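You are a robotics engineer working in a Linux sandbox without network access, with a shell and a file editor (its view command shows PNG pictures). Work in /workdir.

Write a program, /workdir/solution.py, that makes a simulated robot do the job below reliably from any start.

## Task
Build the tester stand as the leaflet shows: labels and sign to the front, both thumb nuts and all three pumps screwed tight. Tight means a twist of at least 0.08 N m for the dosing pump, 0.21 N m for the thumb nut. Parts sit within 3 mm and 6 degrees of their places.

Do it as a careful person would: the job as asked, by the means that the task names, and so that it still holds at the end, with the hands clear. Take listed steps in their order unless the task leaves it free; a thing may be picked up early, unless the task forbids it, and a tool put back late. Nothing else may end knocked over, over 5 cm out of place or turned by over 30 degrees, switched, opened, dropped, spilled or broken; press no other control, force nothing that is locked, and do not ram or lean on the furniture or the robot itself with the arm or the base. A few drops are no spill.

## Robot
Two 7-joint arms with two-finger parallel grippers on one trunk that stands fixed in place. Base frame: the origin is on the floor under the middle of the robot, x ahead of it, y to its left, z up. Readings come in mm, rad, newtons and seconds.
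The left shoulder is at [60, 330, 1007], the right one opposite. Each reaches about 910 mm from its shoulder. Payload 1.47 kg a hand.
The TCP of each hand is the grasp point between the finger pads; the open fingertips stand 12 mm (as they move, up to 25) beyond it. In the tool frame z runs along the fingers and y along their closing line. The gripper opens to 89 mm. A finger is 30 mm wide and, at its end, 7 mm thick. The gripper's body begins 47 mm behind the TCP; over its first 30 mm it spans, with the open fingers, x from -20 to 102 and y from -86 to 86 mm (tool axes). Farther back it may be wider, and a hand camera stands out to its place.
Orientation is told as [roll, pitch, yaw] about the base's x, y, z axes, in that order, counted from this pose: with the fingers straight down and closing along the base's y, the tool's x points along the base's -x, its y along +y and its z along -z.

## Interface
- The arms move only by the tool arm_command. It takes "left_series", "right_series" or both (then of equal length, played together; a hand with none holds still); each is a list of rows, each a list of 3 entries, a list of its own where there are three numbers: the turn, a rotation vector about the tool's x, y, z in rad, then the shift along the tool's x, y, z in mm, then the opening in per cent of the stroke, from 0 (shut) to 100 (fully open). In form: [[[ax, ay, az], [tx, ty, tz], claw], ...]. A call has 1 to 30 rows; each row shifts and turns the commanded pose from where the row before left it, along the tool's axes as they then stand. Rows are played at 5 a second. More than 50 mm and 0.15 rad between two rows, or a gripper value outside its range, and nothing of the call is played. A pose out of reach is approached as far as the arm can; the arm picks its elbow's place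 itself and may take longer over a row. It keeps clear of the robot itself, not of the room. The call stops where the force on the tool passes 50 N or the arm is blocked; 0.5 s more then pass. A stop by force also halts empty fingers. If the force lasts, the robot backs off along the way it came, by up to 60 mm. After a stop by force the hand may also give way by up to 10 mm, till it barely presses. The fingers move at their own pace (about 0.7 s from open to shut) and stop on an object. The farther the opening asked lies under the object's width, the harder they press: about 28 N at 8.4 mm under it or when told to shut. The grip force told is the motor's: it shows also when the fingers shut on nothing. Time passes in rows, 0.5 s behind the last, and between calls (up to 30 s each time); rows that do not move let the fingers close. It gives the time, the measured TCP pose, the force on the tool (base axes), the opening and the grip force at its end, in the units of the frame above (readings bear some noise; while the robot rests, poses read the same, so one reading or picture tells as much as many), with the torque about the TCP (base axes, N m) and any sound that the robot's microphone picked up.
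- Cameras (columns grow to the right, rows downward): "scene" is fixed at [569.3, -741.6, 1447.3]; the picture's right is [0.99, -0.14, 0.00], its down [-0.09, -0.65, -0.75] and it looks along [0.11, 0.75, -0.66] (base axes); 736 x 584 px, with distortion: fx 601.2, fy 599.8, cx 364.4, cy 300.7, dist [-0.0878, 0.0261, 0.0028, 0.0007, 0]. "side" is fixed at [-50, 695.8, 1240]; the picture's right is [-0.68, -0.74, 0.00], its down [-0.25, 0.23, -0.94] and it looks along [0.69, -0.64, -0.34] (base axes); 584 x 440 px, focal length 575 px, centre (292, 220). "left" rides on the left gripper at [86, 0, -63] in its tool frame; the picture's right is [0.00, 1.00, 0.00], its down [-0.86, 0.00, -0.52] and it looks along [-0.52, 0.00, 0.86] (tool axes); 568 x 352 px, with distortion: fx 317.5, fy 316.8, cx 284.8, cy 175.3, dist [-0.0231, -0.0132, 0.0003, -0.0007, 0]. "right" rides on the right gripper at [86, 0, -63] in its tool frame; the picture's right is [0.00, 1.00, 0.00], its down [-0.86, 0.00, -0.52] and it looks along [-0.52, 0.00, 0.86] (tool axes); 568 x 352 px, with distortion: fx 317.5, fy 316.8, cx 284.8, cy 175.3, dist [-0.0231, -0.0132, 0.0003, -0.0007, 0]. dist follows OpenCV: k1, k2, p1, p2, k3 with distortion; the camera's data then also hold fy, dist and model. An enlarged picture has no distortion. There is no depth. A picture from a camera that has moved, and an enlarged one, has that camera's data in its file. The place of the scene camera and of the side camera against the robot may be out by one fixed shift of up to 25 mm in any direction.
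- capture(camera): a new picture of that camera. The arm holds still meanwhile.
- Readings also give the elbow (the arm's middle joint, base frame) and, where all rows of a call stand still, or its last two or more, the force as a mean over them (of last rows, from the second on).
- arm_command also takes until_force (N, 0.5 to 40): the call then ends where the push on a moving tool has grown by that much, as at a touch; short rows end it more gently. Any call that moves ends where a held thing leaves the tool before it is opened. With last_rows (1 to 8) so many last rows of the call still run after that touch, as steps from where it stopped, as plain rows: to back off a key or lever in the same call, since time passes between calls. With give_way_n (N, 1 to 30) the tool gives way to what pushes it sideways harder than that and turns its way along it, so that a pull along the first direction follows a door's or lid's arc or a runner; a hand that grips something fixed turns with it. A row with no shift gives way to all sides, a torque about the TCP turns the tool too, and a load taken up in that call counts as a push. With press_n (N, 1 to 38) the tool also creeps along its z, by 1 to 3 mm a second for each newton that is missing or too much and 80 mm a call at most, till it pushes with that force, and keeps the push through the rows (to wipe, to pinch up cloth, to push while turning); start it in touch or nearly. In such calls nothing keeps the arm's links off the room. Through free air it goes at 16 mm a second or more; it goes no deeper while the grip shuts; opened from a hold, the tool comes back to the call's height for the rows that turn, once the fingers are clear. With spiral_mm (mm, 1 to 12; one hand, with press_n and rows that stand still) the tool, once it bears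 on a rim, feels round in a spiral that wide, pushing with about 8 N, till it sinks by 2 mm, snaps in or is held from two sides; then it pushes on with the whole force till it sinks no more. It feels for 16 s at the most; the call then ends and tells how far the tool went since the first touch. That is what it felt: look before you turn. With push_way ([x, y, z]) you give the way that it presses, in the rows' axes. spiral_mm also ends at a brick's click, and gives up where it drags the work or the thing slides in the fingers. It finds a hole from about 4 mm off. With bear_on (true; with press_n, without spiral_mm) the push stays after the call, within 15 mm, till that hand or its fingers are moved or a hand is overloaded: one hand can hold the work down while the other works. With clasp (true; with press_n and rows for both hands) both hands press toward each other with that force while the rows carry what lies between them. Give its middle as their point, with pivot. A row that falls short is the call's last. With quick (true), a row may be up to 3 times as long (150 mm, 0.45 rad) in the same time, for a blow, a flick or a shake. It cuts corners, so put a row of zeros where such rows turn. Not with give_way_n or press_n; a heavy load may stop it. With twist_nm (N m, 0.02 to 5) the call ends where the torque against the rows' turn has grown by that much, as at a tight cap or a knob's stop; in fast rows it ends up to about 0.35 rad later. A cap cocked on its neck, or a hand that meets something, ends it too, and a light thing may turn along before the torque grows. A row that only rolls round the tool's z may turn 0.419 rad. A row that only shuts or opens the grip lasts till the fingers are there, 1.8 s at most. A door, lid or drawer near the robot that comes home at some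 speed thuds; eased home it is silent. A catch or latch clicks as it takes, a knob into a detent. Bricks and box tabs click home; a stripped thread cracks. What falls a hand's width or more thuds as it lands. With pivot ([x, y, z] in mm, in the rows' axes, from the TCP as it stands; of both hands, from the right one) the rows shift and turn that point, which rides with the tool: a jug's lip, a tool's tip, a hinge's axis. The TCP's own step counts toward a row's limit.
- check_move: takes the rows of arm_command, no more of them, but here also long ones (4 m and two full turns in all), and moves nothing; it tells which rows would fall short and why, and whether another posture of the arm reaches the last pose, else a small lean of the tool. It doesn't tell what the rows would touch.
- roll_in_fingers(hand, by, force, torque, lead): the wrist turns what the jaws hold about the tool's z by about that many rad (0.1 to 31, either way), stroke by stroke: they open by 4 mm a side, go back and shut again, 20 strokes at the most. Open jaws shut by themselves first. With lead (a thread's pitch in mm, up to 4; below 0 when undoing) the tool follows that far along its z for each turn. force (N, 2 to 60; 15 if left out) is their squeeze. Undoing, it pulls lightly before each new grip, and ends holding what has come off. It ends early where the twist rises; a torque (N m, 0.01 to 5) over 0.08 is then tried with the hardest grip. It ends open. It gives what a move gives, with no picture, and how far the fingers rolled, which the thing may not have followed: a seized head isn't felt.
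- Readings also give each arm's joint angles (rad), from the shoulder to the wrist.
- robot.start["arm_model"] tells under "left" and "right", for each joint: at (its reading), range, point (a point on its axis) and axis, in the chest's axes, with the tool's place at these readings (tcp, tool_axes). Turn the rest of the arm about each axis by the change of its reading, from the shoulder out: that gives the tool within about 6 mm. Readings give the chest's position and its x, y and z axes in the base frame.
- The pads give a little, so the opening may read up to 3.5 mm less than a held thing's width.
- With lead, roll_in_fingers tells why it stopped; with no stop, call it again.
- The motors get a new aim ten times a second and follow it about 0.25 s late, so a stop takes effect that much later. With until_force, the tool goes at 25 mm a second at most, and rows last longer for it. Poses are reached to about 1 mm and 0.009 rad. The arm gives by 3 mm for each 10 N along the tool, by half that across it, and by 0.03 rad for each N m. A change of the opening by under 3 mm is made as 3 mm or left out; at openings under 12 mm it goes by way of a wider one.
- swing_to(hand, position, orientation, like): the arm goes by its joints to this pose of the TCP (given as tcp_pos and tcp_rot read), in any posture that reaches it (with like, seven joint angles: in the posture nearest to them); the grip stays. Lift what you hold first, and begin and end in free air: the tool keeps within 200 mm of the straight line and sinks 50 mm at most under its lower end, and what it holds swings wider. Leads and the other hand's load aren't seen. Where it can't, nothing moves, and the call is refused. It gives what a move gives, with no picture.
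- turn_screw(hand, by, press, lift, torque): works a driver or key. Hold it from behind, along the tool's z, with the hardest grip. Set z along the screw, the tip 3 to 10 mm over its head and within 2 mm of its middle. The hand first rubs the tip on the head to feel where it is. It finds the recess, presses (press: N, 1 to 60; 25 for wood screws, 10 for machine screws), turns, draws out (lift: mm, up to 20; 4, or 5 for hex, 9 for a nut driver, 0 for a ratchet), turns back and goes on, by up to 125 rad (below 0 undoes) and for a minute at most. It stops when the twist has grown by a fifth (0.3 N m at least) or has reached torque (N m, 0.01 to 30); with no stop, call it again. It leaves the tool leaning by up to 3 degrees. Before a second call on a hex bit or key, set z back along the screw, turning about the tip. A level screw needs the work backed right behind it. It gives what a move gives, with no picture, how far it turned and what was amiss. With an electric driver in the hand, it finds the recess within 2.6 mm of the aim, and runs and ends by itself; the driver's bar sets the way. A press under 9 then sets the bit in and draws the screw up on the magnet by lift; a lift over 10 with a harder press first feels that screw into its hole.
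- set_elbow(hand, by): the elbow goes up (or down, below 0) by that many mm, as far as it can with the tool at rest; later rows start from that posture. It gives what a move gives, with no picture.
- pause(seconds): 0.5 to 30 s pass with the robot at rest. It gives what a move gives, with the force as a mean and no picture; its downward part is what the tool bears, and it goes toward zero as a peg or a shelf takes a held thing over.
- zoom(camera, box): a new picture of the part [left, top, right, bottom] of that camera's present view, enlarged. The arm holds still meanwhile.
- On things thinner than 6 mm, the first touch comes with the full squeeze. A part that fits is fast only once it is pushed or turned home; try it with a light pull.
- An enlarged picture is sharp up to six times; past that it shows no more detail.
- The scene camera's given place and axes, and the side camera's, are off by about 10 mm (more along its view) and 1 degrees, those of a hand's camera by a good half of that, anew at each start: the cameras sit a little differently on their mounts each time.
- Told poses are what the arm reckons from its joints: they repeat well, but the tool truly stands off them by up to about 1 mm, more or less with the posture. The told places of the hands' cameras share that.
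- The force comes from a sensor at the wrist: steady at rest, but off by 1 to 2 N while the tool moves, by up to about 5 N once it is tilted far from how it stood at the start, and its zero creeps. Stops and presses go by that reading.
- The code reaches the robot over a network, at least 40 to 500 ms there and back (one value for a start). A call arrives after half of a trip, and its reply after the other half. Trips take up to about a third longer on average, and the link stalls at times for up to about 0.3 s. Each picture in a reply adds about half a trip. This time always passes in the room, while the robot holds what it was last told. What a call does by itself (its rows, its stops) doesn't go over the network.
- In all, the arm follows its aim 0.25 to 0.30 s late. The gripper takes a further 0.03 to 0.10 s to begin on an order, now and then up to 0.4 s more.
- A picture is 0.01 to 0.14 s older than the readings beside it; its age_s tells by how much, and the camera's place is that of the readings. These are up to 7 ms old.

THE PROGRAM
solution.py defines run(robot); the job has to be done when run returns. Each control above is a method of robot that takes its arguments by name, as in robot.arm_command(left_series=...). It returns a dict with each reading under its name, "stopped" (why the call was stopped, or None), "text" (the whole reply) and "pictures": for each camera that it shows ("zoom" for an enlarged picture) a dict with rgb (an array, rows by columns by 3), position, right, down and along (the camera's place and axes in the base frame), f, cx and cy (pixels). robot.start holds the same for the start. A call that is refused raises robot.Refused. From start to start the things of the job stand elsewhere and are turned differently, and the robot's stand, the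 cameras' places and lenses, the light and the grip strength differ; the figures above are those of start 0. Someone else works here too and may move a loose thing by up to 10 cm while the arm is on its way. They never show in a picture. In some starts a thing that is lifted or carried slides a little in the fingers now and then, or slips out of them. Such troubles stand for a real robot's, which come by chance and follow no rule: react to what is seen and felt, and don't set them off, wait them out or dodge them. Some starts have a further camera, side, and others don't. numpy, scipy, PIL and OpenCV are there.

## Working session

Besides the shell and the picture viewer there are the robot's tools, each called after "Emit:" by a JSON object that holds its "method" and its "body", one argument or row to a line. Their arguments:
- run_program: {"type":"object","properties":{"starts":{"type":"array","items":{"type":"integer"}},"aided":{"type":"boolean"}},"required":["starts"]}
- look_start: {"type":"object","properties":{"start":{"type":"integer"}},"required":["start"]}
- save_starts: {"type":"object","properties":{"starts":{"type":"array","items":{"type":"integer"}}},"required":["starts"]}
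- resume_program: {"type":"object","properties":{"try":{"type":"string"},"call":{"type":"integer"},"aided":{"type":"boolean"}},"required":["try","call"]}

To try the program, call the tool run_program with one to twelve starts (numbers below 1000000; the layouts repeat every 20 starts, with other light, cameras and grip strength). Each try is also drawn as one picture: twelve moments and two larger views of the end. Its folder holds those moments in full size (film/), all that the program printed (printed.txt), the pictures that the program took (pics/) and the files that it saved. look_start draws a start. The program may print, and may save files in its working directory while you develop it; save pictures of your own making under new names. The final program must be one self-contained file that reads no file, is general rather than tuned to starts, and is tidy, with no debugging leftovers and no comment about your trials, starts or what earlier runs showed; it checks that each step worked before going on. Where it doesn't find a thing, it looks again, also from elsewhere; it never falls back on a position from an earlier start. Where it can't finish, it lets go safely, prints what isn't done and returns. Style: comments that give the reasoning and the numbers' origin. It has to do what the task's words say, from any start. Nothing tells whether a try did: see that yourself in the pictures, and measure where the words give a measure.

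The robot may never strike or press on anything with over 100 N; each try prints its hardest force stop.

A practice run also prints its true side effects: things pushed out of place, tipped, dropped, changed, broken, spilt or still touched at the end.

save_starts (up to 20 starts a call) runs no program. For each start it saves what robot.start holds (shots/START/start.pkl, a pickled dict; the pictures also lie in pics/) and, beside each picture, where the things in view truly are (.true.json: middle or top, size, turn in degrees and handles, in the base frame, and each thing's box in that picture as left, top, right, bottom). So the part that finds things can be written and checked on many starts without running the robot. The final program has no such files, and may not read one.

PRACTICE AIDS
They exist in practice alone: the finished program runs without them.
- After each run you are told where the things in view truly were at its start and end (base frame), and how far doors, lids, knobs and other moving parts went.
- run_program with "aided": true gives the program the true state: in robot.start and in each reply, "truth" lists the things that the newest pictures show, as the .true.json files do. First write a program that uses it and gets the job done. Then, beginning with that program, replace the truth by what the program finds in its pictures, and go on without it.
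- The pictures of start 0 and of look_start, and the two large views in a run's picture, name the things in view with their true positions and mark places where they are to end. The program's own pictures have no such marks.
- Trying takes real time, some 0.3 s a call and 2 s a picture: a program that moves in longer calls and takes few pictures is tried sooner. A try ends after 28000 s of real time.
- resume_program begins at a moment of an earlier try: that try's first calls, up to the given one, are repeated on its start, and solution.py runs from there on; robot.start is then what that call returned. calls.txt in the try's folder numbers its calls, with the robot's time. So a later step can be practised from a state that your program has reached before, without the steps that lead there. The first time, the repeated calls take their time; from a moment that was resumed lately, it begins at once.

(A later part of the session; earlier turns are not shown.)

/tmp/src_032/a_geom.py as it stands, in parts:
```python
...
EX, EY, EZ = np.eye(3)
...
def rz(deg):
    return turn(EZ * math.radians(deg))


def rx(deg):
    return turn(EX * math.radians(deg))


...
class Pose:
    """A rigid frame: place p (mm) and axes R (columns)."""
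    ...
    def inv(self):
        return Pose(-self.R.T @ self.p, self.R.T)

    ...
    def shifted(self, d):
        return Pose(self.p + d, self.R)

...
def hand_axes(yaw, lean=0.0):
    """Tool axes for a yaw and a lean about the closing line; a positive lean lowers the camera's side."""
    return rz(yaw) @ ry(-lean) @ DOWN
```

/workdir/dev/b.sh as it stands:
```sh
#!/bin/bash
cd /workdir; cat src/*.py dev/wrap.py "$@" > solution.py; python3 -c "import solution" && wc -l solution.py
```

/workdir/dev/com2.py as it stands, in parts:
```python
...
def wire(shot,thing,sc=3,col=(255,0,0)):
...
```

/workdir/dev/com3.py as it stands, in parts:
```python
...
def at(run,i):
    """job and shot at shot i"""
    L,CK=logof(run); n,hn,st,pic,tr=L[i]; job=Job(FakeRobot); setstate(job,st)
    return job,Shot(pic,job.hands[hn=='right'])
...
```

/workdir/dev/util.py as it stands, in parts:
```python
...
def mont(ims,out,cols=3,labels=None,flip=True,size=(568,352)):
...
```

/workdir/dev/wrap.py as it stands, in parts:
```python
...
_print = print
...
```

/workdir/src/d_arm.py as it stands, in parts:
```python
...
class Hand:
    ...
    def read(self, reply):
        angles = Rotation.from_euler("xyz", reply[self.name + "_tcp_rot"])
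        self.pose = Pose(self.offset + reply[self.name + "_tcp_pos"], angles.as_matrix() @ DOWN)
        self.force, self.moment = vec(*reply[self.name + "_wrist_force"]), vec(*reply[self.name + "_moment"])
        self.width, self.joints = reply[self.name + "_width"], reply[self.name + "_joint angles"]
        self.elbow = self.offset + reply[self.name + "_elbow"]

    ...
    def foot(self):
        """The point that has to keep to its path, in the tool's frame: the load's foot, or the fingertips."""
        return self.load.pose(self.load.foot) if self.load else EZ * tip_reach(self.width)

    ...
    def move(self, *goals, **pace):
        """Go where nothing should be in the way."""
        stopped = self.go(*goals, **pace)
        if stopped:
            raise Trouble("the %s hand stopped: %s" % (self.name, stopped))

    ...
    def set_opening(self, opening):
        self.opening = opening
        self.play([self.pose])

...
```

```bash
cd /workdir && cat > dev/x4.py <<'E'
def experiment(job):
    h=job.hands[0]; R=h.robot
    def tr():
        r=R._r.capture(camera='scene')['truth']
        r=r['things'] if isinstance(r,dict) else r
        return [t for t in r if 'sign' in t['name']][0]['centre'][0]
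    h.load=None; h.set_opening(24)
    mid=Pose((756.5,0,754)); G=Pose((0,57.7,939.6-754),hand_axes(90,-50))
    for name,dy,dz,yaw,tilt in (('y+',2,-1,0,0),('y-',-2,-1,0,0),('skew+',0,-1.5,.7,0),('skew-',0,-1.5,-.7,0),('y+skew',2,-1,.7,0),('y-skew',-2,-1,.7,0),('down',0,-2,0,0),('foot+',0,-1,0,.6),('foot-',0,-1,0,-.6)):
        out=[]
        for dx in (0,.7,-.7,1.3,-1.3,0):
            m=mid.shifted(EX*dx); h.move(m@G); h.set_opening(-8)
            top=Pose((0,37,170))
            h.move(m@Pose((0,dy,dz),rz(yaw))@top@Pose(R=rx(tilt))@top.inv@G); F=h.force[1]
            h.set_opening(24); R.pause(seconds=3); out.append(round(tr()-757))
        _print(name,out,F)
E
python3 dev/res.py 033_start49 -1 dev/x4.py
```

```text
1765 solution.py
resume 033_start49 call 502 [26, 47, 67, 83, 101, 121, 190, 256, 314, 369, 428, 502]
```

Emit:
{"method": "resume_program", "body": {
  "try": "033_start49",
  "call": 447,
  "aided": true
}}

```text
start 49: the program ran to its end; ended at 1338 s after 326 calls; force stops 0; side effects: none; picture: runs/037_start49/film.png
truly, at the start (base frame, mm): tester bottle middle [562.0, 318.0, 792.0], turned -97.0 degrees; tester bottle middle [563.0, 417.0, 792.0], turned -112.0 degrees; tester bottle middle [568.0, 149.0, 792.0], turned -98.0 degrees; locking plate middle [685.0, 330.0, 758.0], turned -90.0 degrees; drip tray middle [668.0, -313.0, 749.0], turned -89.0 degrees; tester sign middle [770.0, 290.0, 841.0], turned -90.0 degrees; dosing pump middle [748.0, -230.0, 812.0], turned -90.0 degrees; dosing pump middle [748.0, -300.0, 812.0], turned -90.0 degrees; dosing pump middle [748.0, -370.0, 812.0], turned -90.0 degrees; thumb nut middle [563.0, -177.0, 748.0], turned -124.0 degrees; thumb nut middle [554.0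, -309.0, 748.0], turned -112.0 degrees
truly, at the end (base frame, mm): tester bottle middle [710.0, 72.0, 806.0], turned -92.0 degrees; tester bottle middle [710.0, 0.0, 806.0], turned -91.0 degrees; tester bottle middle [710.0, -72.0, 806.0], turned -92.0 degrees; locking plate middle [710.0, 0.0, 839.0], turned -90.0 degrees; drip tray middle [659.0, 0.0, 763.0], turned -90.0 degrees; tester sign middle [752.0, 0.0, 849.0], turned -90.0 degrees; dosing pump middle [703.0, 72.0, 827.0], turned -91.0 degrees; dosing pump middle [703.0, 0.0, 827.0], turned -90.0 degrees; dosing pump middle [703.0, -72.0, 827.0], turned -91.0 degrees; thumb nut middle [710.0, 126.0, 850.0], turned -150.0 degrees; thumb nut middle [710.0, -126.0, 850.0], turned -139.0 degrees; tester stand base middle [700.0, 0.0, 801.0], turned -90.0 degrees; leaflet middle [1032.0, 5.0, 873.0], turned -91.0 degrees
y+ [-5, 5, -5, -5, -5, 4] -2.5
y- [4, -5, 4, 5, -5, 4] 2.1
skew+ [4, -5, -5, -5, -5, -2] -0.2
skew- [5, -5, -2, 0, -2, 4] -0.2
y+skew [-5, -5, 4, -5, -5, 4] -3.0
y-skew [0, 0, 3, -5, -5, 4] 2.1
down [4, 5, -5, 5, -5, 4] -0.3
foot+ [-5, -5, -5, -5, 4, 5] -1.3
foot- [-1, 5, 4, 5, 4, -5] 0.0
calls 272 shots 0 wall 603
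```

```bash
cd /workdir && cat > dev/x4.py <<'E'
def experiment(job):
    h=job.hands[0]; R=h.robot
    def tr():
        r=R._r.capture(camera='scene')['truth']
        r=r['things'] if isinstance(r,dict) else r
        return [t for t in r if 'sign' in t['name']][0]['centre'][0]
    h.load=None; h.set_opening(24)
    for y in (57.7,25):
      up=Pose((756.5,y,939.6),hand_axes(90,-50)); X=lambda d:up.shifted(EX*d)
      for s in (1,-1):
        out=[]
        for end in ((0,.7,1.4,2.1,2.8,3.5,0,.7,1.4,2.1,2.8,3.5) if y>50 else (.7,1.4,2.1,2.8)):
            h.move(X(0)); h.set_opening(7); w=h.width
            h.move(X(-s*9),step=3.0); h.move(X(s*end),step=1.0); x=s*(h.pose(h.foot())[0]-756.5)
            h.set_opening(24); R.pause(seconds=3); out.append('%.1f:%d'%(x,round(tr()-757)))
        _print(y,s,w,*out)
E
python3 dev/res.py 033_start49 -1 dev/x4.py
```

```text
1765 solution.py
resume 033_start49 call 502 [26, 47, 67, 83, 101, 121, 190, 256, 314, 369, 428, 502]
```

Emit:
{"method": "resume_program", "body": {
  "try": "033_start49",
  "call": 447,
  "aided": true
}}

```text
start 49: the program ran to its end; ended at 1269 s after 226 calls; force stops 0; side effects: none; picture: runs/038_start49/film.png
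truly, at the start (base frame, mm): tester bottle middle [562.0, 318.0, 792.0], turned -97.0 degrees; tester bottle middle [563.0, 417.0, 792.0], turned -112.0 degrees; tester bottle middle [568.0, 149.0, 792.0], turned -98.0 degrees; locking plate middle [685.0, 330.0, 758.0], turned -90.0 degrees; drip tray middle [668.0, -313.0, 749.0], turned -89.0 degrees; tester sign middle [770.0, 290.0, 841.0], turned -90.0 degrees; dosing pump middle [748.0, -230.0, 812.0], turned -90.0 degrees; dosing pump middle [748.0, -300.0, 812.0], turned -90.0 degrees; dosing pump middle [748.0, -370.0, 812.0], turned -90.0 degrees; thumb nut middle [563.0, -177.0, 748.0], turned -124.0 degrees; thumb nut middle [554.0, -309.0, 748.0], turned -112.0 degrees
truly, at the end (base frame, mm): tester bottle middle [710.0, 72.0, 806.0], turned -92.0 degrees; tester bottle middle [710.0, 0.0, 806.0], turned -91.0 degrees; tester bottle middle [710.0, -72.0, 806.0], turned -92.0 degrees; locking plate middle [710.0, 0.0, 839.0], turned -90.0 degrees; drip tray middle [659.0, 1.0, 763.0], turned -90.0 degrees; tester sign middle [755.0, 0.0, 849.0], turned -90.0 degrees; dosing pump middle [703.0, 72.0, 827.0], turned -91.0 degrees; dosing pump middle [703.0, 0.0, 827.0], turned -90.0 degrees; dosing pump middle [703.0, -72.0, 827.0], turned -91.0 degrees; thumb nut middle [710.0, 126.0, 850.0], turned -150.0 degrees; thumb nut middle [710.0, -126.0, 850.0], turned -139.0 degrees; tester stand base middle [700.0, 0.0, 801.0], turned -90.0 degrees; leaflet middle [1032.0, 5.0, 873.0], turned -91.0 degrees
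57.7 1 7.2 -0.1:-5 0.8:5 1.0:5 2.3:-4 2.4:-4 2.7:5 -0.4:-5 -0.0:-5 0.6:5 2.6:0 3.2:5 3.1:2
57.7 -1 7.2 -0.2:4 0.1:4 1.3:-5 1.9:-2 2.2:-2 4.0:-5 0.3:4 -0.2:4 1.3:-5 1.6:4 2.9:-5 3.6:-2
25 1 7.5 0.1:5 1.4:-5 2.1:-4 2.5:5
25 -1 6.9 0.7:-5 2.3:-5 2.0:-2 2.8:-2
calls 194 shots 0 wall 425
```

```bash
cd /workdir && cat > dev/x4.py <<'E'
def experiment(job):
    h=job.hands[0]; R=h.robot
    def tr():
        r=R._r.capture(camera='scene')['truth']
        r=r['things'] if isinstance(r,dict) else r
        return [t for t in r if 'sign' in t['name']][0]['centre'][0]
    h.load=None; h.set_opening(24)
    up=Pose((756.5,57.7,939.6),hand_axes(90,-50)); X=lambda d:up.shifted(EX*d)
    for s in (1,-1):
        out=[]
        for end in (-2,-1.5,-1,-.5,0,.5,1)*2:
            h.move(X(-s*17),step=3.0); h.move(X(0),step=5.0); h.move(X(s*(10+end)),step=1.0); x=s*(h.pose(h.foot())[0]-756.5)-10
            h.move(X(0),step=3.0); R.pause(seconds=3); out.append('%.1f:%d'%(x,round(tr()-757)))
        _print(s,*out)
    mid=Pose((756.5,0,754)); G=Pose((0,57.7,939.6-754),hand_axes(90,-50))
    for yaw in (-2,2,-1.2,1.2):
        out=[]
        for dx in (0,.7,-.7,1.3,-1.3,0,.7,-.7):
            h.move(mid@Pose((dx,0,0))@G@Pose(R=G.R.T@rz(yaw)@G.R)); h.set_opening(-8)
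            h.set_opening(24); R.pause(seconds=3); out.append(round(tr()-757))
        _print('skew',yaw,out)
E
python3 dev/res.py 033_start49 -1 dev/x4.py
```

```text
1770 solution.py
resume 033_start49 call 502 [26, 47, 67, 83, 101, 121, 190, 256, 314, 369, 428, 502]
```

Emit:
{"method": "resume_program", "body": {
  "try": "033_start49",
  "call": 447,
  "aided": true
}}

```text
start 49: the program ran to its end; ended at 1468 s after 330 calls; force stops 0; side effects: none; picture: runs/039_start49/film.png
truly, at the start (base frame, mm): tester bottle middle [562.0, 318.0, 792.0], turned -97.0 degrees; tester bottle middle [563.0, 417.0, 792.0], turned -112.0 degrees; tester bottle middle [568.0, 149.0, 792.0], turned -98.0 degrees; locking plate middle [685.0, 330.0, 758.0], turned -90.0 degrees; drip tray middle [668.0, -313.0, 749.0], turned -89.0 degrees; tester sign middle [770.0, 290.0, 841.0], turned -90.0 degrees; dosing pump middle [748.0, -230.0, 812.0], turned -90.0 degrees; dosing pump middle [748.0, -300.0, 812.0], turned -90.0 degrees; dosing pump middle [748.0, -370.0, 812.0], turned -90.0 degrees; thumb nut middle [563.0, -177.0, 748.0], turned -124.0 degrees; thumb nut middle [554.0, -309.0, 748.0], turned -112.0 degrees
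truly, at the end (base frame, mm): tester bottle middle [710.0, 72.0, 806.0], turned -91.0 degrees; tester bottle middle [710.0, 0.0, 806.0], turned -91.0 degrees; tester bottle middle [710.0, -72.0, 806.0], turned -91.0 degrees; locking plate middle [710.0, 0.0, 839.0], turned -90.0 degrees; drip tray middle [659.0, 0.0, 763.0], turned -90.0 degrees; tester sign middle [752.0, 0.0, 849.0], turned -90.0 degrees; dosing pump middle [703.0, 72.0, 827.0], turned -91.0 degrees; dosing pump middle [703.0, 0.0, 827.0], turned -90.0 degrees; dosing pump middle [703.0, -72.0, 827.0], turned -91.0 degrees; thumb nut middle [710.0, 126.0, 850.0], turned -150.0 degrees; thumb nut middle [710.0, -126.0, 850.0], turned -139.0 degrees; tester stand base middle [700.0, 0.0, 801.0], turned -90.0 degrees; leaflet middle [1032.0, 5.0, 873.0], turned -91.0 degrees
1 -2.2:-5 -1.4:4 -0.6:0 -0.9:5 1.0:4 0.8:0 1.1:4 -1.7:4 -1.3:0 -1.2:0 -0.2:0 -0.1:0 0.7:5 1.1:4
-1 -2.6:0 -1.2:-5 -1.6:0 -0.9:-5 -0.5:0 0.4:-2 0.3:-5 -2.6:0 -1.7:0 -1.1:-5 -0.7:2 0.1:-5 0.6:-5 1.1:-5
skew -2 [-5, 0, 3, -5, -5, -2, 4, -5]
skew 2 [4, 5, 4, -4, 4, 1, -5, -5]
skew -1.2 [-5, -5, -1, 0, -1, 0, 5, -5]
skew 1.2 [5, -5, -5, -5, 0, 4, -5, -5]
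calls 270 shots 0 wall 645
```

```bash
cd /workdir && cat > dev/T <<'E'
#!/bin/bash
# T RUN FROM TO : compact trace between calls
awk -v a=$2 -v b=$3 '/^[0-9]+ /{n=$1} n>=a && n<=b' /workdir/runs/$1/trace.txt | grep -v "# arc\|# align None" | sed 's/ q\[[^]]*\]//; s/ t=[0-9.]*//; s/arm_ //; s/ cpu [0-9.]*//; s/stopped in row/row/; s/the force on the tool changed by as much as was asked.*/touch/' | { [ -n "$4" ] && cat || sed 's/ M\[[^]]*\]//'; } | cut -c1-190
E
chmod +x dev/T; dev/T 033_start50 101 146 m; echo; dev/T 033_start52 101 165 m
```

```text
101 l n=4 {'until_force': 4.0} (711.1, 77.8, 835.1; yaw 89.9, tilt 15.8) F[0.1 0.3 0.1] M[-0.07 -0.01 -0.01] w=42.8 STOP row 4 (left hand): touch
   # short yellow bottle -0.4
102 l n=1  (711.1, 77.8, 835.1; yaw 89.9, tilt 15.8) F[-0.1  0.2  0.1] M[-0.03  0.   -0.01] w=54.3
103 l n=5  (711.7, 77.7, 904.7; yaw 89.9, tilt 15.8) F[-0.2  0.2  0.1] M[-0.03 -0.03  0.  ] w=54.3
104 l n=15  (586.7, 70.6, 943.5; yaw 0.1, tilt 24.1) F[-0.8  0.6 -1. ] M[-0.08 -0.19 -0.01] w=88.3
105 capt l shot 22
   # refine ('yellow bottle', (8.8, 71.8, 15.0; yaw 0.2, tilt 0.4)) 0.9 
   # check yellow bottle False 1.5 1.2 (-1.2, -0.2, 1.0; yaw 0.2, tilt 0.4)
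   # face_label ('yellow bottle', (711.0, 71.8, 754.5; yaw 0.1, tilt 0.0)) True 
   # ==== STEP locking plate call 105
106 l n=21  (685.9, 337.5, 844.2; yaw 90.0, tilt 20.1) F[-4.4 -0.2  0.2] M[ 0.   -0.28  0.1 ] w=88.0
107 capt l shot 23
   # refine ('locking plate', (685.7, 331.0, 756.2; yaw 0.0, tilt 0.0)) 1.0 
108 l n=1  (686.5, 337.7, 845.3; yaw 90.0, tilt 20.1) F[-0.2  0.  -0.1] M[ 0.   -0.01 -0.01] w=60.0
109 l n=2  (685.7, 338.5, 830.7; yaw 90.0, tilt 20.0) F[-0.1  0.2 -0.2] M[-0.04 -0.01 -0.01] w=60.0
110 l n=15 {'until_force': 4.0} (686.1, 339.3, 775.4; yaw 89.9, tilt 20.1) F[-0.1  0.  -0.2] M[-0.01 -0.01  0.  ] w=60.0
111 l n=1  (686.0, 339.4, 775.6; yaw 89.9, tilt 20.1) F[0.  0.3 0.1] M[-0.07 -0.02 -0.03] w=48.1
112 l n=10 {'until_force': 12.0} (685.5, 338.7, 810.4; yaw 89.9, tilt 19.7) F[ 0.   0.1 -1.9] M[-0.03  0.   -0.02] w=48.1
113 l n=22  (650.8, 241.5, 903.7; yaw 90.1, tilt 19.7) F[-0.4  0.5  0.1] M[-0.06 -0.05  0.01] w=35.9 STOP row 9 (left hand): the held thing left the tool; the commanded pose is now the measu
   # PRINT trouble: the left hand stopped: row 9 (left hand): the held thing left the tool; the commanded pose is now the measured one
114 l n=1  (650.8, 241.4, 903.5; yaw 90.0, tilt 19.8) F[-0.2  0.2 -0.1] M[-0.05 -0.02  0.  ] w=60.0
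115 l n=6  (650.8, 241.7, 973.5; yaw 90.0, tilt 19.8) F[-0.2  0.1 -0.4] M[-0.03 -0.02  0.  ] w=60.0
116 l n=14  (513.2, 231.5, 1010.1; yaw -0.0, tilt 4.1) F[-0.4  0.2 -0.5] M[-0.04 -0.08  0.  ] w=88.7
117 capt l shot 24
118 l n=15  (666.8, 159.9, 1001.8; yaw 100.0, tilt 6.0) F[-0.3 -0.4 -0.5] M[ 0.04 -0.06  0.01] w=88.7
119 capt l shot 25
   # refine ('locking plate', (635.6, 283.6, 756.2; yaw -9.9, tilt 0.0)) 0.46 
   # refine ('locking plate', (639.8, 287.1, 740.2; yaw -9.9, tilt 0.0)) 0.46 
   # refine ('locking plate', (632.5, 265.6, 756.2; yaw -9.9, tilt 0.0)) 0.35 
   # refine ('locking plate', (639.0, 302.5, 756.2; yaw -10.0, tilt 0.0)) 0.37 
   # find ('locking plate', None) False 
120 l n=15  (502.7, 196.5, 1009.4; yaw 0.2, tilt 4.2) F[-0.5 -0.2 -0.5] M[ 0.03 -0.08  0.01] w=88.7
121 capt l shot 26
122 l n=15  (654.8, 126.0, 1002.1; yaw 100.1, tilt 6.0) F[-0.3  0.1  0.1] M[-0.03 -0.05  0.  ] w=88.7
123 capt l shot 27
   # refine ('locking plate', (635.1, 283.2, 756.2; yaw -10.0, tilt 0.0)) 0.46 
   # refine ('locking plate', (640.1, 287.1, 740.2; yaw -10.3, tilt 0.0)) 0.47 
   # refine ('locking plate', (632.2, 266.7, 756.2; yaw -10.0, tilt 0.0)) 0.39 
   # refine ('locking plate', (643.1, 302.3, 740.2; yaw -10.0, tilt 0.0)) 0.44 
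   # find ('locking plate', None) False 
124 l n=30  (521.7, 405.9, 1008.3; yaw -37.2, tilt 3.3) F[-0.1 -0.1 -0.5] M[ 0.01 -0.03  0.01] w=88.7
125 l n=4  (508.1, 433.8, 1008.0; yaw -15.0, tilt 4.0) F[-0.3 -0.3 -0.3] M[ 0.04 -0.06  0.  ] w=88.7
126 capt l shot 28
127 l n=30  (641.5, 335.3, 1003.4; yaw 122.0, tilt 5.1) F[-0.1 -0.3 -0.4] M[ 0.03 -0.03  0.01] w=88.7
128 l n=4  (655.2, 325.2, 1002.6; yaw 99.8, tilt 5.8) F[-0.6 -0.2 -0.2] M[ 0.01 -0.09  0.01] w=88.7
129 capt l shot 29
   # refine ('locking plate', (632.0, 288.0, 756.2; yaw -9.8, tilt 0.0)) 0.41 
   # refine ('locking plate', (639.0, 284.9, 740.2; yaw -9.8, tilt 0.0)) 0.44 
   # refine ('locking plate', (638.1, 263.7, 756.2; yaw -9.9, tilt 0.0)) 0.31 
   # refine ('locking plate', (634.9, 306.5, 756.2; yaw -10.1, tilt 0.0)) 0.28 
   # find ('locking plate', None) False 
130 l n=15  (503.1, -2.3, 1010.8; yaw 0.1, tilt 4.0) F[-0.3  0.  -0.2] M[ 0.   -0.05  0.  ] w=88.7
131 capt l shot 30
132 l n=30  (629.9, 64.3, 1003.5; yaw -137.0, tilt 4.4) F[-0.5 -0.2 -0.6] M[ 0.01 -0.09  0.  ] w=88.7
133 l n=6  (650.6, 75.2, 1001.5; yaw -100.2, tilt 5.9) F[-0.2 -0.3 -0.5] M[ 0.04 -0.04  0.  ] w=88.7
134 capt l shot 31
   # refine ('locking plate', (635.1, 284.5, 756.2; yaw -9.6, tilt 0.0)) 0.55 
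   # refine ('locking plate', (642.0, 289.9, 740.2; yaw -9.7, tilt 0.0)) 0.49 
   # refine ('locking plate', (649.1, 307.4, 740.2; yaw -11.9, tilt 0.0)) 0.29 
   # refine ('locking plate', (631.4, 262.3, 756.2; yaw -10.1, tilt 0.0)) 0.5 
   # find ('locking plate', (635.1, 284.5, 756.2; yaw -9.6, tilt 0.0)) True 
135 l n=25  (636.2, 292.0, 846.2; yaw 80.5, tilt 20.2) F[ 0.   0.1 -0.1] M[-0.02  0.   -0.01] w=88.7
136 capt l shot 32
   # refine ('locking plate', (640.0, 281.7, 756.2; yaw -9.8, tilt 0.0)) 0.58 
137 l n=1  (636.1, 292.0, 846.4; yaw 80.6, tilt 20.2) F[-0.1  0.2 -0.2] M[-0.03 -0.01 -0.01] w=60.0
138 l n=2  (640.5, 289.5, 830.3; yaw 80.1, tilt 19.9) F[ 0.  -0.2  0.1] M[ 0.03 -0.01 -0.01] w=60.0
139 l n=15 {'until_force': 4.0} (642.1, 288.6, 775.5; yaw 80.1, tilt 19.9) F[-0.2 -0.1  0.2] M[ 0.02 -0.03  0.  ] w=60.0
140 l n=1  (642.4, 288.8, 776.2; yaw 80.1, tilt 19.8) F[0.3 0.2 1.9] M[ 0.02  0.04 -0.02] w=35.9
   # PRINT trouble: the fingers shut to 35.9 mm on the locking plate
141 l n=1  (641.9, 288.8, 775.3; yaw 80.1, tilt 19.8) F[-0.1 -0.2 -0.1] M[ 0.02  0.   -0.01] w=60.0
142 l n=6  (642.6, 289.3, 845.6; yaw 80.1, tilt 19.8) F[ 0.1  0.  -0.2] M[-0.02  0.01 -0.01] w=60.0
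143 l n=11  (508.6, 244.3, 1010.1; yaw 14.8, tilt 3.8) F[-0.2 -0.2 -0.6] M[ 0.01 -0.05  0.  ] w=88.7
144 capt l shot 33
145 l n=13  (655.4, 208.3, 1002.2; yaw 100.2, tilt 6.0) F[-0.6  0.1 -0.3] M[-0.03 -0.1   0.01] w=88.7
146 capt l shot 34
   # refine ('locking plate', (632.9, 285.6, 756.2; yaw -10.4, tilt 0.0)) 0.49 
   # refine ('locking plate', (636.2, 287.0, 740.2; yaw -10.3, tilt 0.0)) 0.44 
   # refine ('locking plate', (628.5, 261.4, 756.2; yaw -10.4, tilt 0.0)) 0.34 
   # refine ('locking plate', (636.2, 303.6, 756.2; yaw -10.4, tilt 0.0)) 0.39 
   # find ('locking plate', None) False 

101 l n=5  (709.8, 78.8, 905.3; yaw 90.1, tilt 15.9) F[ 0.   0.1 -0.1] M[-0.01  0.    0.  ] w=54.2
102 l n=15  (599.0, 76.6, 926.3; yaw -0.1, tilt 24.1) F[ 0.1 -0.1 -0.1] M[0.02 0.01 0.  ] w=88.3
103 capt l shot 22
   # refine ('yellow bottle', (10.2, 72.3, 14.4; yaw -0.4, tilt 0.5)) 0.91 
   # check yellow bottle False 0.6 0.6 (0.2, 0.3, 0.4; yaw -0.4, tilt 0.5)
   # face_label ('yellow bottle', (709.8, 71.8, 754.4; yaw -0.1, tilt 0.0)) True 
   # ==== STEP locking plate call 103
104 l n=20  (685.1, 337.3, 843.2; yaw 89.9, tilt 20.2) F[-2.4 -0.2 -0.9] M[-0.01 -0.05  0.05] w=88.0
105 capt l shot 23
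   # refine ('locking plate', (685.2, 330.2, 756.2; yaw -0.1, tilt 0.0)) 1.0 
106 l n=1  (685.7, 336.3, 844.8; yaw 90.0, tilt 20.3) F[0.  0.  0.1] M[ 0.01  0.   -0.01] w=60.1
107 l n=2  (685.6, 338.2, 830.2; yaw 89.9, tilt 19.9) F[ 0.  -0.1 -0.1] M[0.   0.01 0.  ] w=60.1
108 l n=15 {'until_force': 4.0} (685.8, 338.0, 775.9; yaw 90.0, tilt 19.9) F[-0.1 -0.1  0.1] M[ 0.02 -0.02  0.  ] w=60.1
109 l n=1  (685.8, 338.0, 776.0; yaw 90.0, tilt 19.9) F[-0.3  0.2  0.4] M[-0.11  0.05 -0.06] w=48.0
110 l n=10 {'until_force': 12.0} (685.0, 338.0, 810.0; yaw 89.6, tilt 20.2) F[ 0.   0.  -1.7] M[0. 0. 0.] w=48.0
111 l n=21  (650.5, 192.7, 903.1; yaw 90.1, tilt 19.9) F[0.1 0.2 0. ] M[-0.02  0.01  0.  ] w=36.0 STOP row 11 (left hand): the held thing left the tool; the commanded pose is now the measure
   # PRINT trouble: the left hand stopped: row 11 (left hand): the held thing left the tool; the commanded pose is now the measured one
112 l n=1  (651.0, 193.0, 902.8; yaw 90.0, tilt 20.0) F[ 0.  -0.1 -0.1] M[0.01 0.01 0.  ] w=60.1
113 l n=6  (650.3, 192.6, 973.6; yaw 90.0, tilt 20.0) F[-0.1 -0.1 -0.1] M[ 0.01 -0.02  0.  ] w=60.1
114 l n=14  (519.3, 188.8, 987.6; yaw 0.0, tilt 3.9) F[ 0.   0.  -0.2] M[ 0.01  0.01 -0.01] w=88.7
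115 capt l shot 24
116 l n=15  (659.6, 112.3, 980.5; yaw 100.1, tilt 6.1) F[ 0.1  0.2 -0.5] M[-0.03  0.01  0.  ] w=88.7
117 capt l shot 25
   # refine ('locking plate', (644.8, 234.4, 756.2; yaw -1.4, tilt 0.0)) 0.54 
   # refine ('locking plate', (643.1, 162.5, 756.2; yaw -1.2, tilt 0.0)) 0.49 
   # refine ('locking plate', (644.5, 208.2, 756.2; yaw -1.5, tilt 0.0)) 0.32 
   # refine ('locking plate', (646.3, 247.3, 756.2; yaw -0.7, tilt 0.0)) 0.36 
   # find ('locking plate', (644.8, 234.4, 756.2; yaw -1.4, tilt 0.0)) True 
118 l n=6  (645.4, 284.4, 849.9; yaw 88.4, tilt 0.1) F[ 0.  -0.1  0.1] M[ 0.02  0.   -0.01] w=88.7
119 capt l shot 26
   # refine ('locking plate', (647.8, 232.4, 756.2; yaw -1.6, tilt 0.0)) 0.45 
   # PRINT trouble: the locking plate is not where it was
120 l n=6  (646.5, 283.9, 920.9; yaw 88.5, tilt 0.1) F[-0.1 -0.1 -0.2] M[ 0.01 -0.01 -0.01] w=88.7
121 l n=11  (519.4, 201.7, 987.8; yaw 15.0, tilt 4.2) F[ 0.1  0.  -0.1] M[0.   0.01 0.  ] w=88.7
122 capt l shot 27
123 l n=13  (657.0, 160.6, 979.8; yaw 100.1, tilt 5.9) F[-0.1 -0.1 -0.3] M[ 0.01  0.   -0.01] w=88.7
124 capt l shot 28
   # refine ('locking plate', (645.4, 234.6, 756.2; yaw -2.0, tilt 0.0)) 0.5 
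   # refine ('locking plate', (643.0, 162.6, 756.2; yaw -2.0, tilt 0.0)) 0.5 
   # refine ('locking plate', (644.2, 194.6, 756.2; yaw -2.2, tilt 0.0)) 0.33 
   # refine ('locking plate', (641.2, 91.4, 756.2; yaw -1.2, tilt 0.0)) 0.46 
   # find ('locking plate', (643.0, 162.6, 756.2; yaw -2.0, tilt 0.0)) True 
125 l n=5  (643.3, 169.2, 846.2; yaw 88.0, tilt 20.3) F[ 0.1 -0.1  0.1] M[0.01 0.   0.  ] w=88.7
126 capt l shot 29
   # refine ('locking plate', (643.6, 162.5, 756.2; yaw -2.2, tilt 0.0)) 0.58 
127 l n=1  (643.4, 169.1, 846.0; yaw 88.0, tilt 20.2) F[ 0.  -0.1  0.1] M[ 0.02 -0.01  0.  ] w=60.1
128 l n=2  (644.1, 170.5, 831.1; yaw 87.6, tilt 19.9) F[-0.1 -0.1  0. ] M[ 0.01 -0.02  0.  ] w=60.1
129 l n=15 {'until_force': 4.0} (644.3, 169.7, 775.8; yaw 88.1, tilt 19.9) F[ 0.  -0.1  0.1] M[0.01 0.   0.01] w=60.1
130 l n=1  (644.3, 169.8, 775.9; yaw 88.0, tilt 19.9) F[-0.1 -0.1  0.2] M[ 0.03  0.01 -0.04] w=48.0
131 l n=10 {'until_force': 12.0} (644.3, 171.0, 810.9; yaw 87.6, tilt 20.2) F[ 0.  -0.2 -1.5] M[-0.07  0.    0.  ] w=47.7
132 l n=14  (643.6, 170.5, 897.1; yaw 87.6, tilt 20.0) F[0.  0.  0.1] M[0.   0.01 0.  ] w=36.0 STOP row 4 (left hand): the held thing left the tool; the commanded pose is now the measured on
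   # PRINT trouble: the left hand stopped: row 4 (left hand): the held thing left the tool; the commanded pose is now the measured one
133 l n=1  (643.7, 170.6, 897.5; yaw 87.6, tilt 20.0) F[ 0.  -0.1  0. ] M[0.02 0.   0.  ] w=60.1
134 l n=6  (643.7, 170.1, 967.6; yaw 87.6, tilt 20.0) F[ 0.1 -0.1  0. ] M[ 0.01  0.01 -0.01] w=60.1
135 l n=14  (511.6, 166.3, 988.2; yaw -0.2, tilt 3.9) F[ 0.  -0.2  0.1] M[0.02 0.02 0.  ] w=88.7
136 capt l shot 30
137 l n=15  (653.6, 90.6, 980.3; yaw 100.0, tilt 6.1) F[-0.2  0.  -0.1] M[-0.01 -0.02  0.  ] w=88.7
138 capt l shot 31
   # refine ('locking plate', (626.3, 218.9, 756.2; yaw -13.4, tilt 0.0)) 0.42 
   # refine ('locking plate', (631.2, 220.5, 740.2; yaw -13.4, tilt 0.0)) 0.54 
   # refine ('locking plate', (636.3, 241.1, 740.2; yaw -13.3, tilt 0.0)) 0.42 
   # refine ('locking plate', (664.2, 1.3, 756.2; yaw 0.1, tilt 0.0)) 0.41 
   # find ('locking plate', (631.2, 220.5, 740.2; yaw -13.4, tilt 0.0)) True 
139 l n=5  (618.7, 171.8, 834.2; yaw 76.8, tilt 0.5) F[ 0.  -0.2  0.2] M[0.02 0.02 0.  ] w=88.7
140 capt l shot 32
   # refine ('locking plate', (630.0, 222.8, 740.2; yaw -13.3, tilt 0.0)) 0.72 
141 l n=1  (618.8, 171.6, 834.4; yaw 76.9, tilt 0.5) F[ 0.  -0.2  0.2] M[ 0.03  0.02 -0.01] w=60.1
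142 l n=2  (618.2, 174.2, 819.0; yaw 76.4, tilt 0.3) F[ 0.1 -0.1  0.1] M[ 0.01  0.02 -0.01] w=60.1
143 l n=15 {'until_force': 4.0} (618.2, 174.5, 764.1; yaw 76.9, tilt 0.3) F[-0.1 -0.1  0.2] M[ 0.01 -0.01 -0.01] w=60.1
144 l n=1  (618.7, 174.4, 765.0; yaw 76.9, tilt 0.2) F[ 0.2 -0.5  1.5] M[ 0.06 -0.05 -0.01] w=36.0
   # PRINT trouble: the fingers shut to 36.0 mm on the locking plate
145 l n=1  (618.8, 173.9, 764.5; yaw 76.9, tilt 0.2) F[-0.1 -0.1  0. ] M[ 0.01  0.   -0.01] w=60.1
146 l n=6  (618.8, 174.1, 834.8; yaw 76.9, tilt 0.2) F[-0.2  0.1 -0.1] M[-0.01 -0.02 -0.01] w=60.1
147 l n=12  (497.9, 225.7, 988.4; yaw 0.1, tilt 3.9) F[ 0.   0.  -0.2] M[0.01 0.   0.  ] w=88.7
148 capt l shot 33
149 l n=15  (639.7, 150.3, 980.0; yaw 100.1, tilt 5.9) F[-0.1  0.   0.1] M[ 0.   -0.01 -0.01] w=88.7
150 capt l shot 34
   # refine ('locking plate', (581.8, 292.2, 740.2; yaw -19.3, tilt 0.0)) 0.91 
   # find ('locking plate', (581.8, 292.2, 740.2; yaw -19.3, tilt 0.0)) True 
151 l n=7  (598.0, 339.7, 834.2; yaw 70.5, tilt 0.3) F[-0.2 -0.2  0.1] M[ 0.03 -0.03 -0.01] w=88.7
152 capt l shot 35
   # refine ('locking plate', (582.6, 293.4, 740.2; yaw -19.4, tilt 0.0)) 1.0 
153 l n=1  (598.7, 339.9, 834.5; yaw 70.5, tilt 0.3) F[0.  0.  0.1] M[ 0.    0.   -0.01] w=60.1
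154 l n=2  (599.2, 340.3, 819.1; yaw 70.5, tilt 0.4) F[-0.2  0.   0.1] M[ 0.   -0.02 -0.01] w=60.1
155 l n=15 {'until_force': 4.0} (598.6, 340.2, 765.0; yaw 70.5, tilt 0.3) F[-0.1  0.   0. ] M[ 0.   -0.01  0.  ] w=60.1
156 l n=1  (598.6, 340.2, 765.2; yaw 70.7, tilt 0.3) F[0.2 0.  0.1] M[-0.02  0.03  0.02] w=48.0
157 l n=10 {'until_force': 12.0} (599.2, 341.2, 799.0; yaw 70.7, tilt 0.1) F[ 0.   0.1 -1.5] M[ 0.06 -0.02 -0.01] w=48.0
158 l n=19  (709.9, 49.5, 907.2; yaw 89.8, tilt 0.5) F[-0.1  0.1 -1.7] M[ 0.07  0.   -0.01] w=48.0
159 capt l shot 36
   # refine ('locking plate', (50.0, 0.0, 24.0; yaw 90.0, tilt 0.5)) 0.98 
   # sight ('locking plate', (50.0, 0.0, 24.0; yaw 90.0, tilt 0.5)) None 
160 l n=3  (709.8, 49.2, 890.7; yaw 89.9, tilt 0.4) F[ 0.  -0.1 -1.4] M[0.09 0.   0.  ] w=48.0
161 l n=10 {'until_force': 4.0} (709.3, 49.6, 862.2; yaw 89.9, tilt 0.3) F[0.1 0.  0.2] M[0.04 0.03 0.01] w=48.0 STOP row 10 (left hand): touch
162 l n=2  (709.4, 49.8, 863.5; yaw 89.9, tilt 0.4) F[ 0.4  0.2 -1.7] M[0.06 0.01 0.04] w=48.0
163 l n=4 {'until_force': 4.0} (710.0, 48.9, 862.4; yaw 89.9, tilt 0.3) F[0.  0.  0.1] M[ 0.02 -0.01 -0.02] w=48.0 STOP row 4 (left hand): touch
   # short locking plate 1.8
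164 l n=1  (710.0, 48.9, 862.3; yaw 89.9, tilt 0.3) F[ 0.   0.  -0.1] M[-0.01  0.    0.  ] w=60.8
165 l n=5  (709.2, 48.8, 932.0; yaw 89.8, tilt 1.9) F[ 0.1 -0.2 -0.5] M[0.03 0.02 0.  ] w=60.8
```

```bash
cd /workdir && python3 - <<'E'
exec(open('dev/com3.py').read())
ims=[];lab=[]
for run,i in (('033_start50',24),('033_start50',25),('033_start52',24),('033_start52',25),('033_start52',30),('033_start52',31)):
    j,s=at(run,i); ims.append(wire(s,[],sc=2)); lab.append(run[-2:]+':%d'%i)
mont(ims,'pics/m.png',cols=2,labels=lab,flip=False,size=(760,471))
E
```

```text
(no output)
```

View /workdir/pics/m.png

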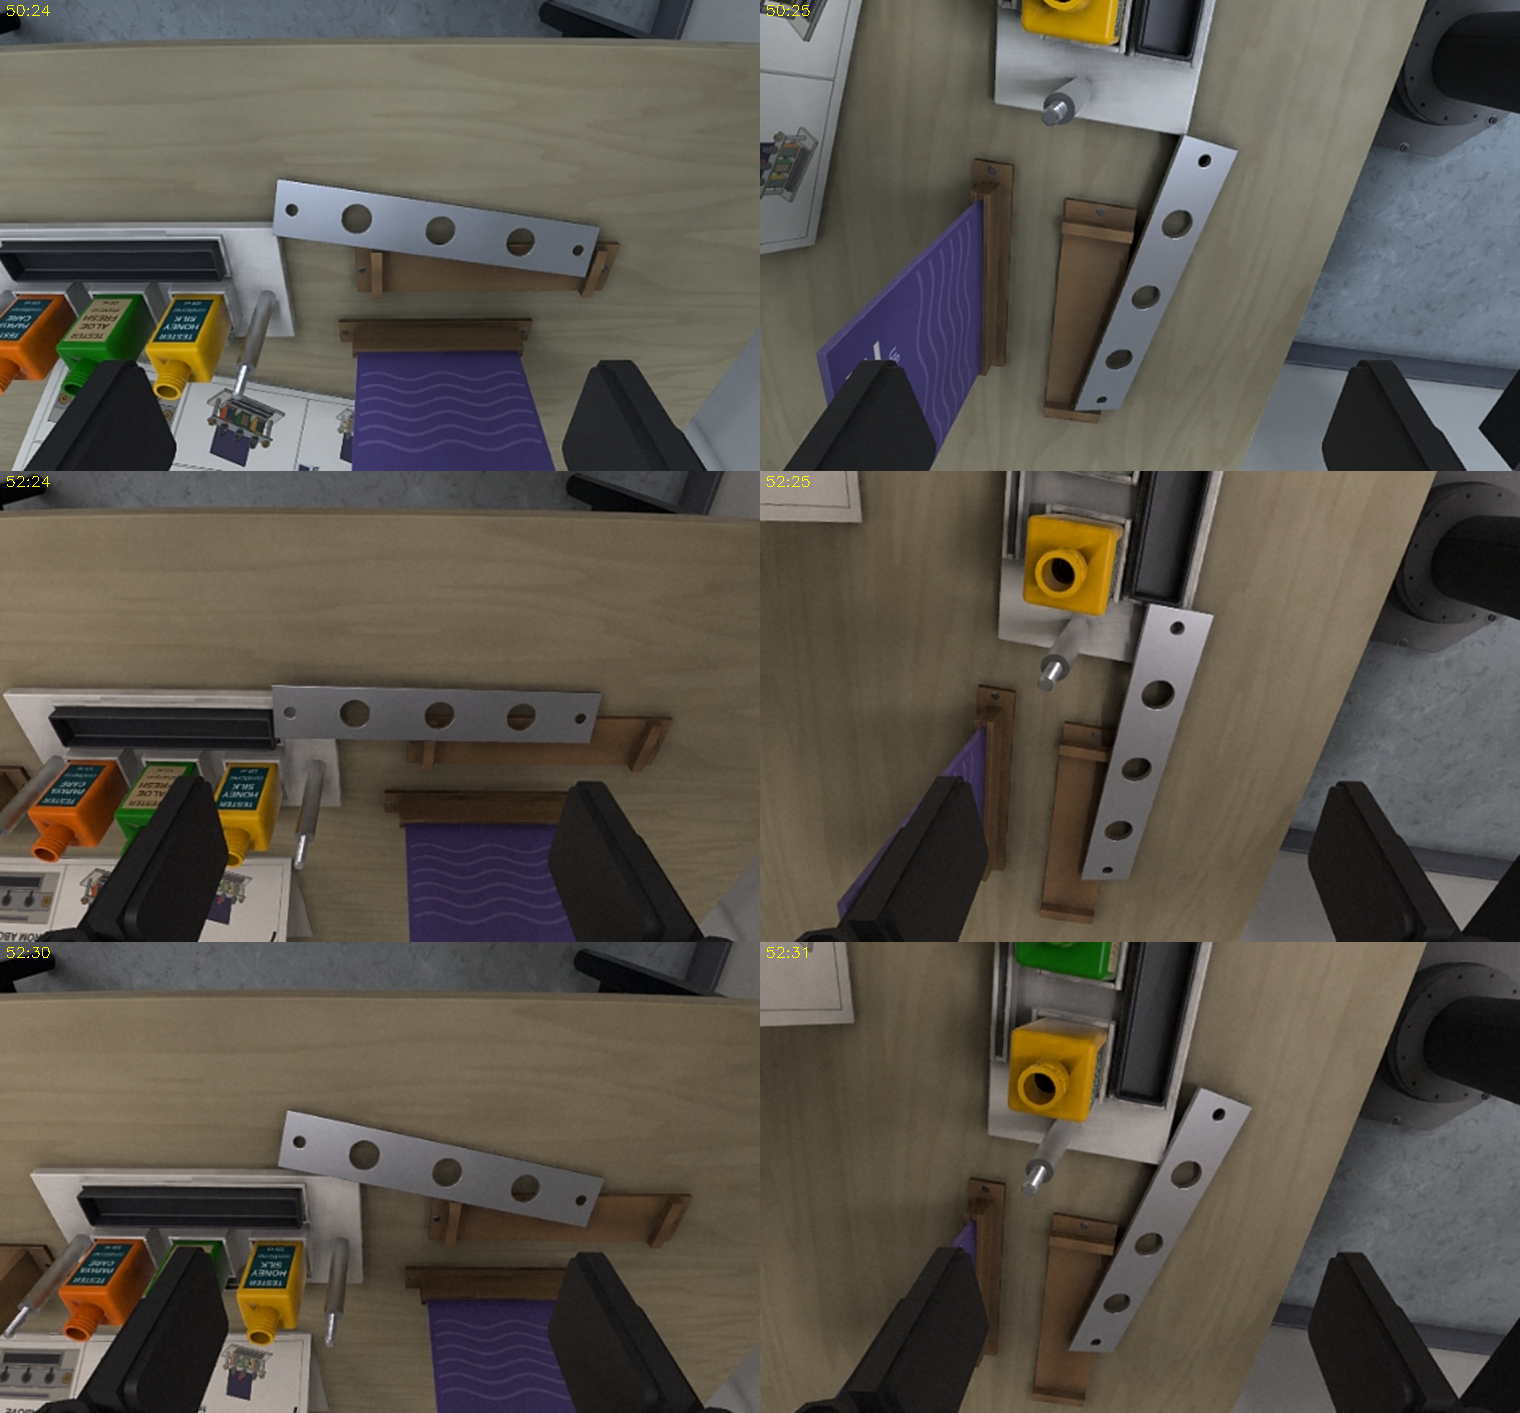

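```bash
cd /workdir && for n in 47 48 49 50 51 52 53 54 55 56 57 58; do echo -n "$n: "; grep -h "# sight" runs/033_start$n/trace.txt | sed "s/.*sight ('[a-z]* \?\([a-z]*\)', (/\1/; s/; yaw [-0-9.]*, tilt/ t/; s/)).*//; s/, /,/g; s/bottle/b/; s/tray/t/; s/plate/P/; s/pump/p/; s/nut/n/" | head -19 | tr '\n' '|'; echo; done
```

```text
47: t-31.7,-16.6,33.0 t 0.6|b-15.5,-0.1,79.6 t 15.2|b-16.1,0.1,80.7 t 14.3|b-18.1,0.0,79.9 t 15.4|P1.3,-0.0,21.4 t 19.0|n0.3,-0.0,28.9 t 0.0|n-0.3,-0.0,29.4 t 0.0|p-0.3,0.1,27.7 t 6.0|p0.4,-0.0,27.5 t 6.0|p0.2,0.0,27.8 t 5.5|p-2.0,-0.0,29.6 t 18.0|-163.7,-0.1,94.9 t 46.2|-169.7,-0.1,84.5 t 50.3|-166.7,-0.1,83.7 t 49.7|
48: t-32.1,17.0,32.7 t 0.3|b-15.6,-0.2,79.1 t 15.5|b-15.8,0.1,80.3 t 14.3|b-15.5,0.0,80.8 t 15.2|P0.4,0.0,20.5 t 19.8|n-0.2,-0.0,29.7 t 0.0|n-0.1,-0.0,29.3 t 0.0|n0.1,-0.0,29.1 t 0.0|p-0.7,0.1,28.2 t 6.0|p-0.1,-0.0,28.4 t 6.0|p-1.2,-0.1,31.1 t 18.0|-167.2,-0.2,84.3 t 50.2|-168.6,-0.2,82.2 t 50.4|-168.2,-0.2,83.5 t 50.4|-167.5,-0.1,82.8 t 50.1|
49: t-31.2,17.0,32.5 t 0.3|b-17.3,-0.1,79.9 t 15.6|b-16.8,-0.1,80.3 t 14.5|b-17.1,-0.0,79.5 t 15.6|P-0.1,-0.1,20.9 t 20.2|n-0.1,0.0,28.6 t 0.0|n0.7,0.0,29.0 t 0.0|p-0.3,-0.0,28.7 t 6.0|p-1.0,-0.1,28.5 t 6.0|p-1.6,0.1,30.5 t 18.0|-166.1,-0.2,84.0 t 49.9|
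50: t-31.8,17.0,33.5 t 0.1|b-16.0,-0.0,78.9 t 15.3|b-17.9,-0.0,83.8 t 14.7|b-17.0,-0.1,79.5 t 15.5|
51: t-32.0,17.2,34.0 t 0.2|b-16.0,-0.1,80.6 t 15.5|b-16.5,0.1,80.7 t 14.2|b-16.9,0.0,80.6 t 14.9|P1.6,-0.0,21.3 t 19.8|n0.6,-0.0,29.2 t 0.0|n-0.4,-0.0,28.9 t 0.0|p-0.5,0.1,28.1 t 6.0|p-0.1,-0.1,28.7 t 6.0|p-1.9,-0.0,31.1 t 18.0|-167.0,-0.1,84.1 t 49.9|
52: t-32.3,-16.9,32.3 t 0.4|b-16.5,-0.1,80.4 t 15.9|b-17.0,0.1,83.3 t 15.6|b-15.8,0.0,80.4 t 15.3|P50.0,0.0,24.0 t 0.5|n0.1,-0.0,29.5 t 0.0|n0.1,-0.0,29.5 t 0.0|p-0.5,0.0,28.5 t 6.0|p-1.1,-0.1,28.1 t 6.0|p-0.4,-0.0,30.9 t 18.0|-166.1,-0.1,84.3 t 49.7|-167.5,-0.1,84.1 t 50.0|-167.8,-0.1,82.8 t 50.0|
53: t-32.0,16.5,32.4 t 0.3|b-15.9,-0.1,79.5 t 15.6|b-15.4,0.0,80.2 t 14.1|b-17.1,-0.0,79.5 t 15.8|P0.1,-0.0,21.0 t 19.7|n0.3,0.0,28.7 t 0.0|n-0.6,-0.0,29.9 t 0.0|n-1.0,-0.0,30.2 t 0.1|p0.0,-0.0,28.0 t 6.0|p-0.2,-0.1,28.4 t 6.0|p-1.1,-0.1,30.3 t 18.0|-167.4,-0.1,83.4 t 50.1|
54: t-29.2,16.6,31.5 t 0.2|b-17.2,-0.0,79.4 t 15.6|b-18.0,-0.0,83.0 t 15.8|b-16.0,-0.0,81.6 t 14.8|b-16.9,-0.0,80.2 t 15.7|P-0.4,-0.1,22.3 t 19.9|n0.0,-0.1,27.9 t 0.0|n-0.7,-0.1,29.2 t 0.0|n-0.4,-0.2,28.8 t 0.1|p-1.0,-0.0,28.4 t 6.0|p-0.4,-0.0,29.0 t 6.0|p-2.2,-0.1,31.0 t 18.0|p-2.6,-0.2,31.4 t 17.4|p-2.5,-0.2,31.5 t 17.4|p-2.5,-0.2,31.4 t 17.8|p-2.4,-0.2,31.2 t 17.6|p-2.3,-0.2,31.2 t 17.4|
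55: t-32.0,16.6,32.1 t 0.6|b-15.5,-0.1,80.0 t 15.1|b-15.8,-0.1,81.6 t 14.3|b-16.8,-0.0,80.2 t 15.5|P1.4,-0.3,20.5 t 19.1|n0.2,0.0,29.1 t 0.0|n0.6,-0.0,29.6 t 0.0|n0.1,-0.0,30.0 t 0.2|p-0.2,-0.0,28.5 t 6.0|p-0.3,-0.0,29.0 t 6.0|p-1.6,-0.1,30.6 t 18.0|-167.3,-0.1,83.0 t 50.0|
56: t-32.9,16.6,33.0 t 0.5|b-17.6,-0.1,78.9 t 15.8|b-15.8,-0.0,80.1 t 15.2|b-16.3,0.0,79.2 t 15.6|P0.2,-0.1,20.7 t 19.6|n0.4,0.0,28.8 t 0.0|n0.9,0.0,28.2 t 0.0|n0.7,0.0,28.2 t 0.4|n0.6,0.0,28.3 t 0.6|
57: t-32.1,16.5,32.9 t 0.0|b-16.2,-0.2,79.0 t 15.5|b-16.0,-0.2,79.7 t 14.8|b-16.6,0.1,79.5 t 15.6|P0.9,-0.0,21.1 t 19.8|n-0.4,-0.1,28.9 t 0.0|n0.8,-0.0,29.3 t 0.0|p-0.4,-0.0,28.4 t 6.0|p-0.3,-0.1,28.5 t 6.0|p-1.8,-0.1,31.5 t 18.0|p-2.2,-0.2,31.9 t 17.7|-167.8,-0.2,82.8 t 50.0|-169.5,-0.2,86.3 t 50.3|-167.5,-0.3,85.4 t 50.2|
58: t-32.4,16.7,32.2 t 0.3|b-15.2,-0.0,80.0 t 14.7|b-16.1,-0.1,81.0 t 14.5|b-17.8,0.0,79.5 t 15.4|P-0.1,-0.1,20.5 t 19.6|n0.4,-0.0,29.4 t 0.0|n0.3,-0.0,28.5 t 0.0|p-1.0,0.0,28.1 t 6.0|p-1.0,0.0,28.6 t 6.0|p-2.1,-0.1,31.3 t 18.0|-166.5,-0.1,83.0 t 49.8|-169.7,-0.1,84.6 t 50.2|
```

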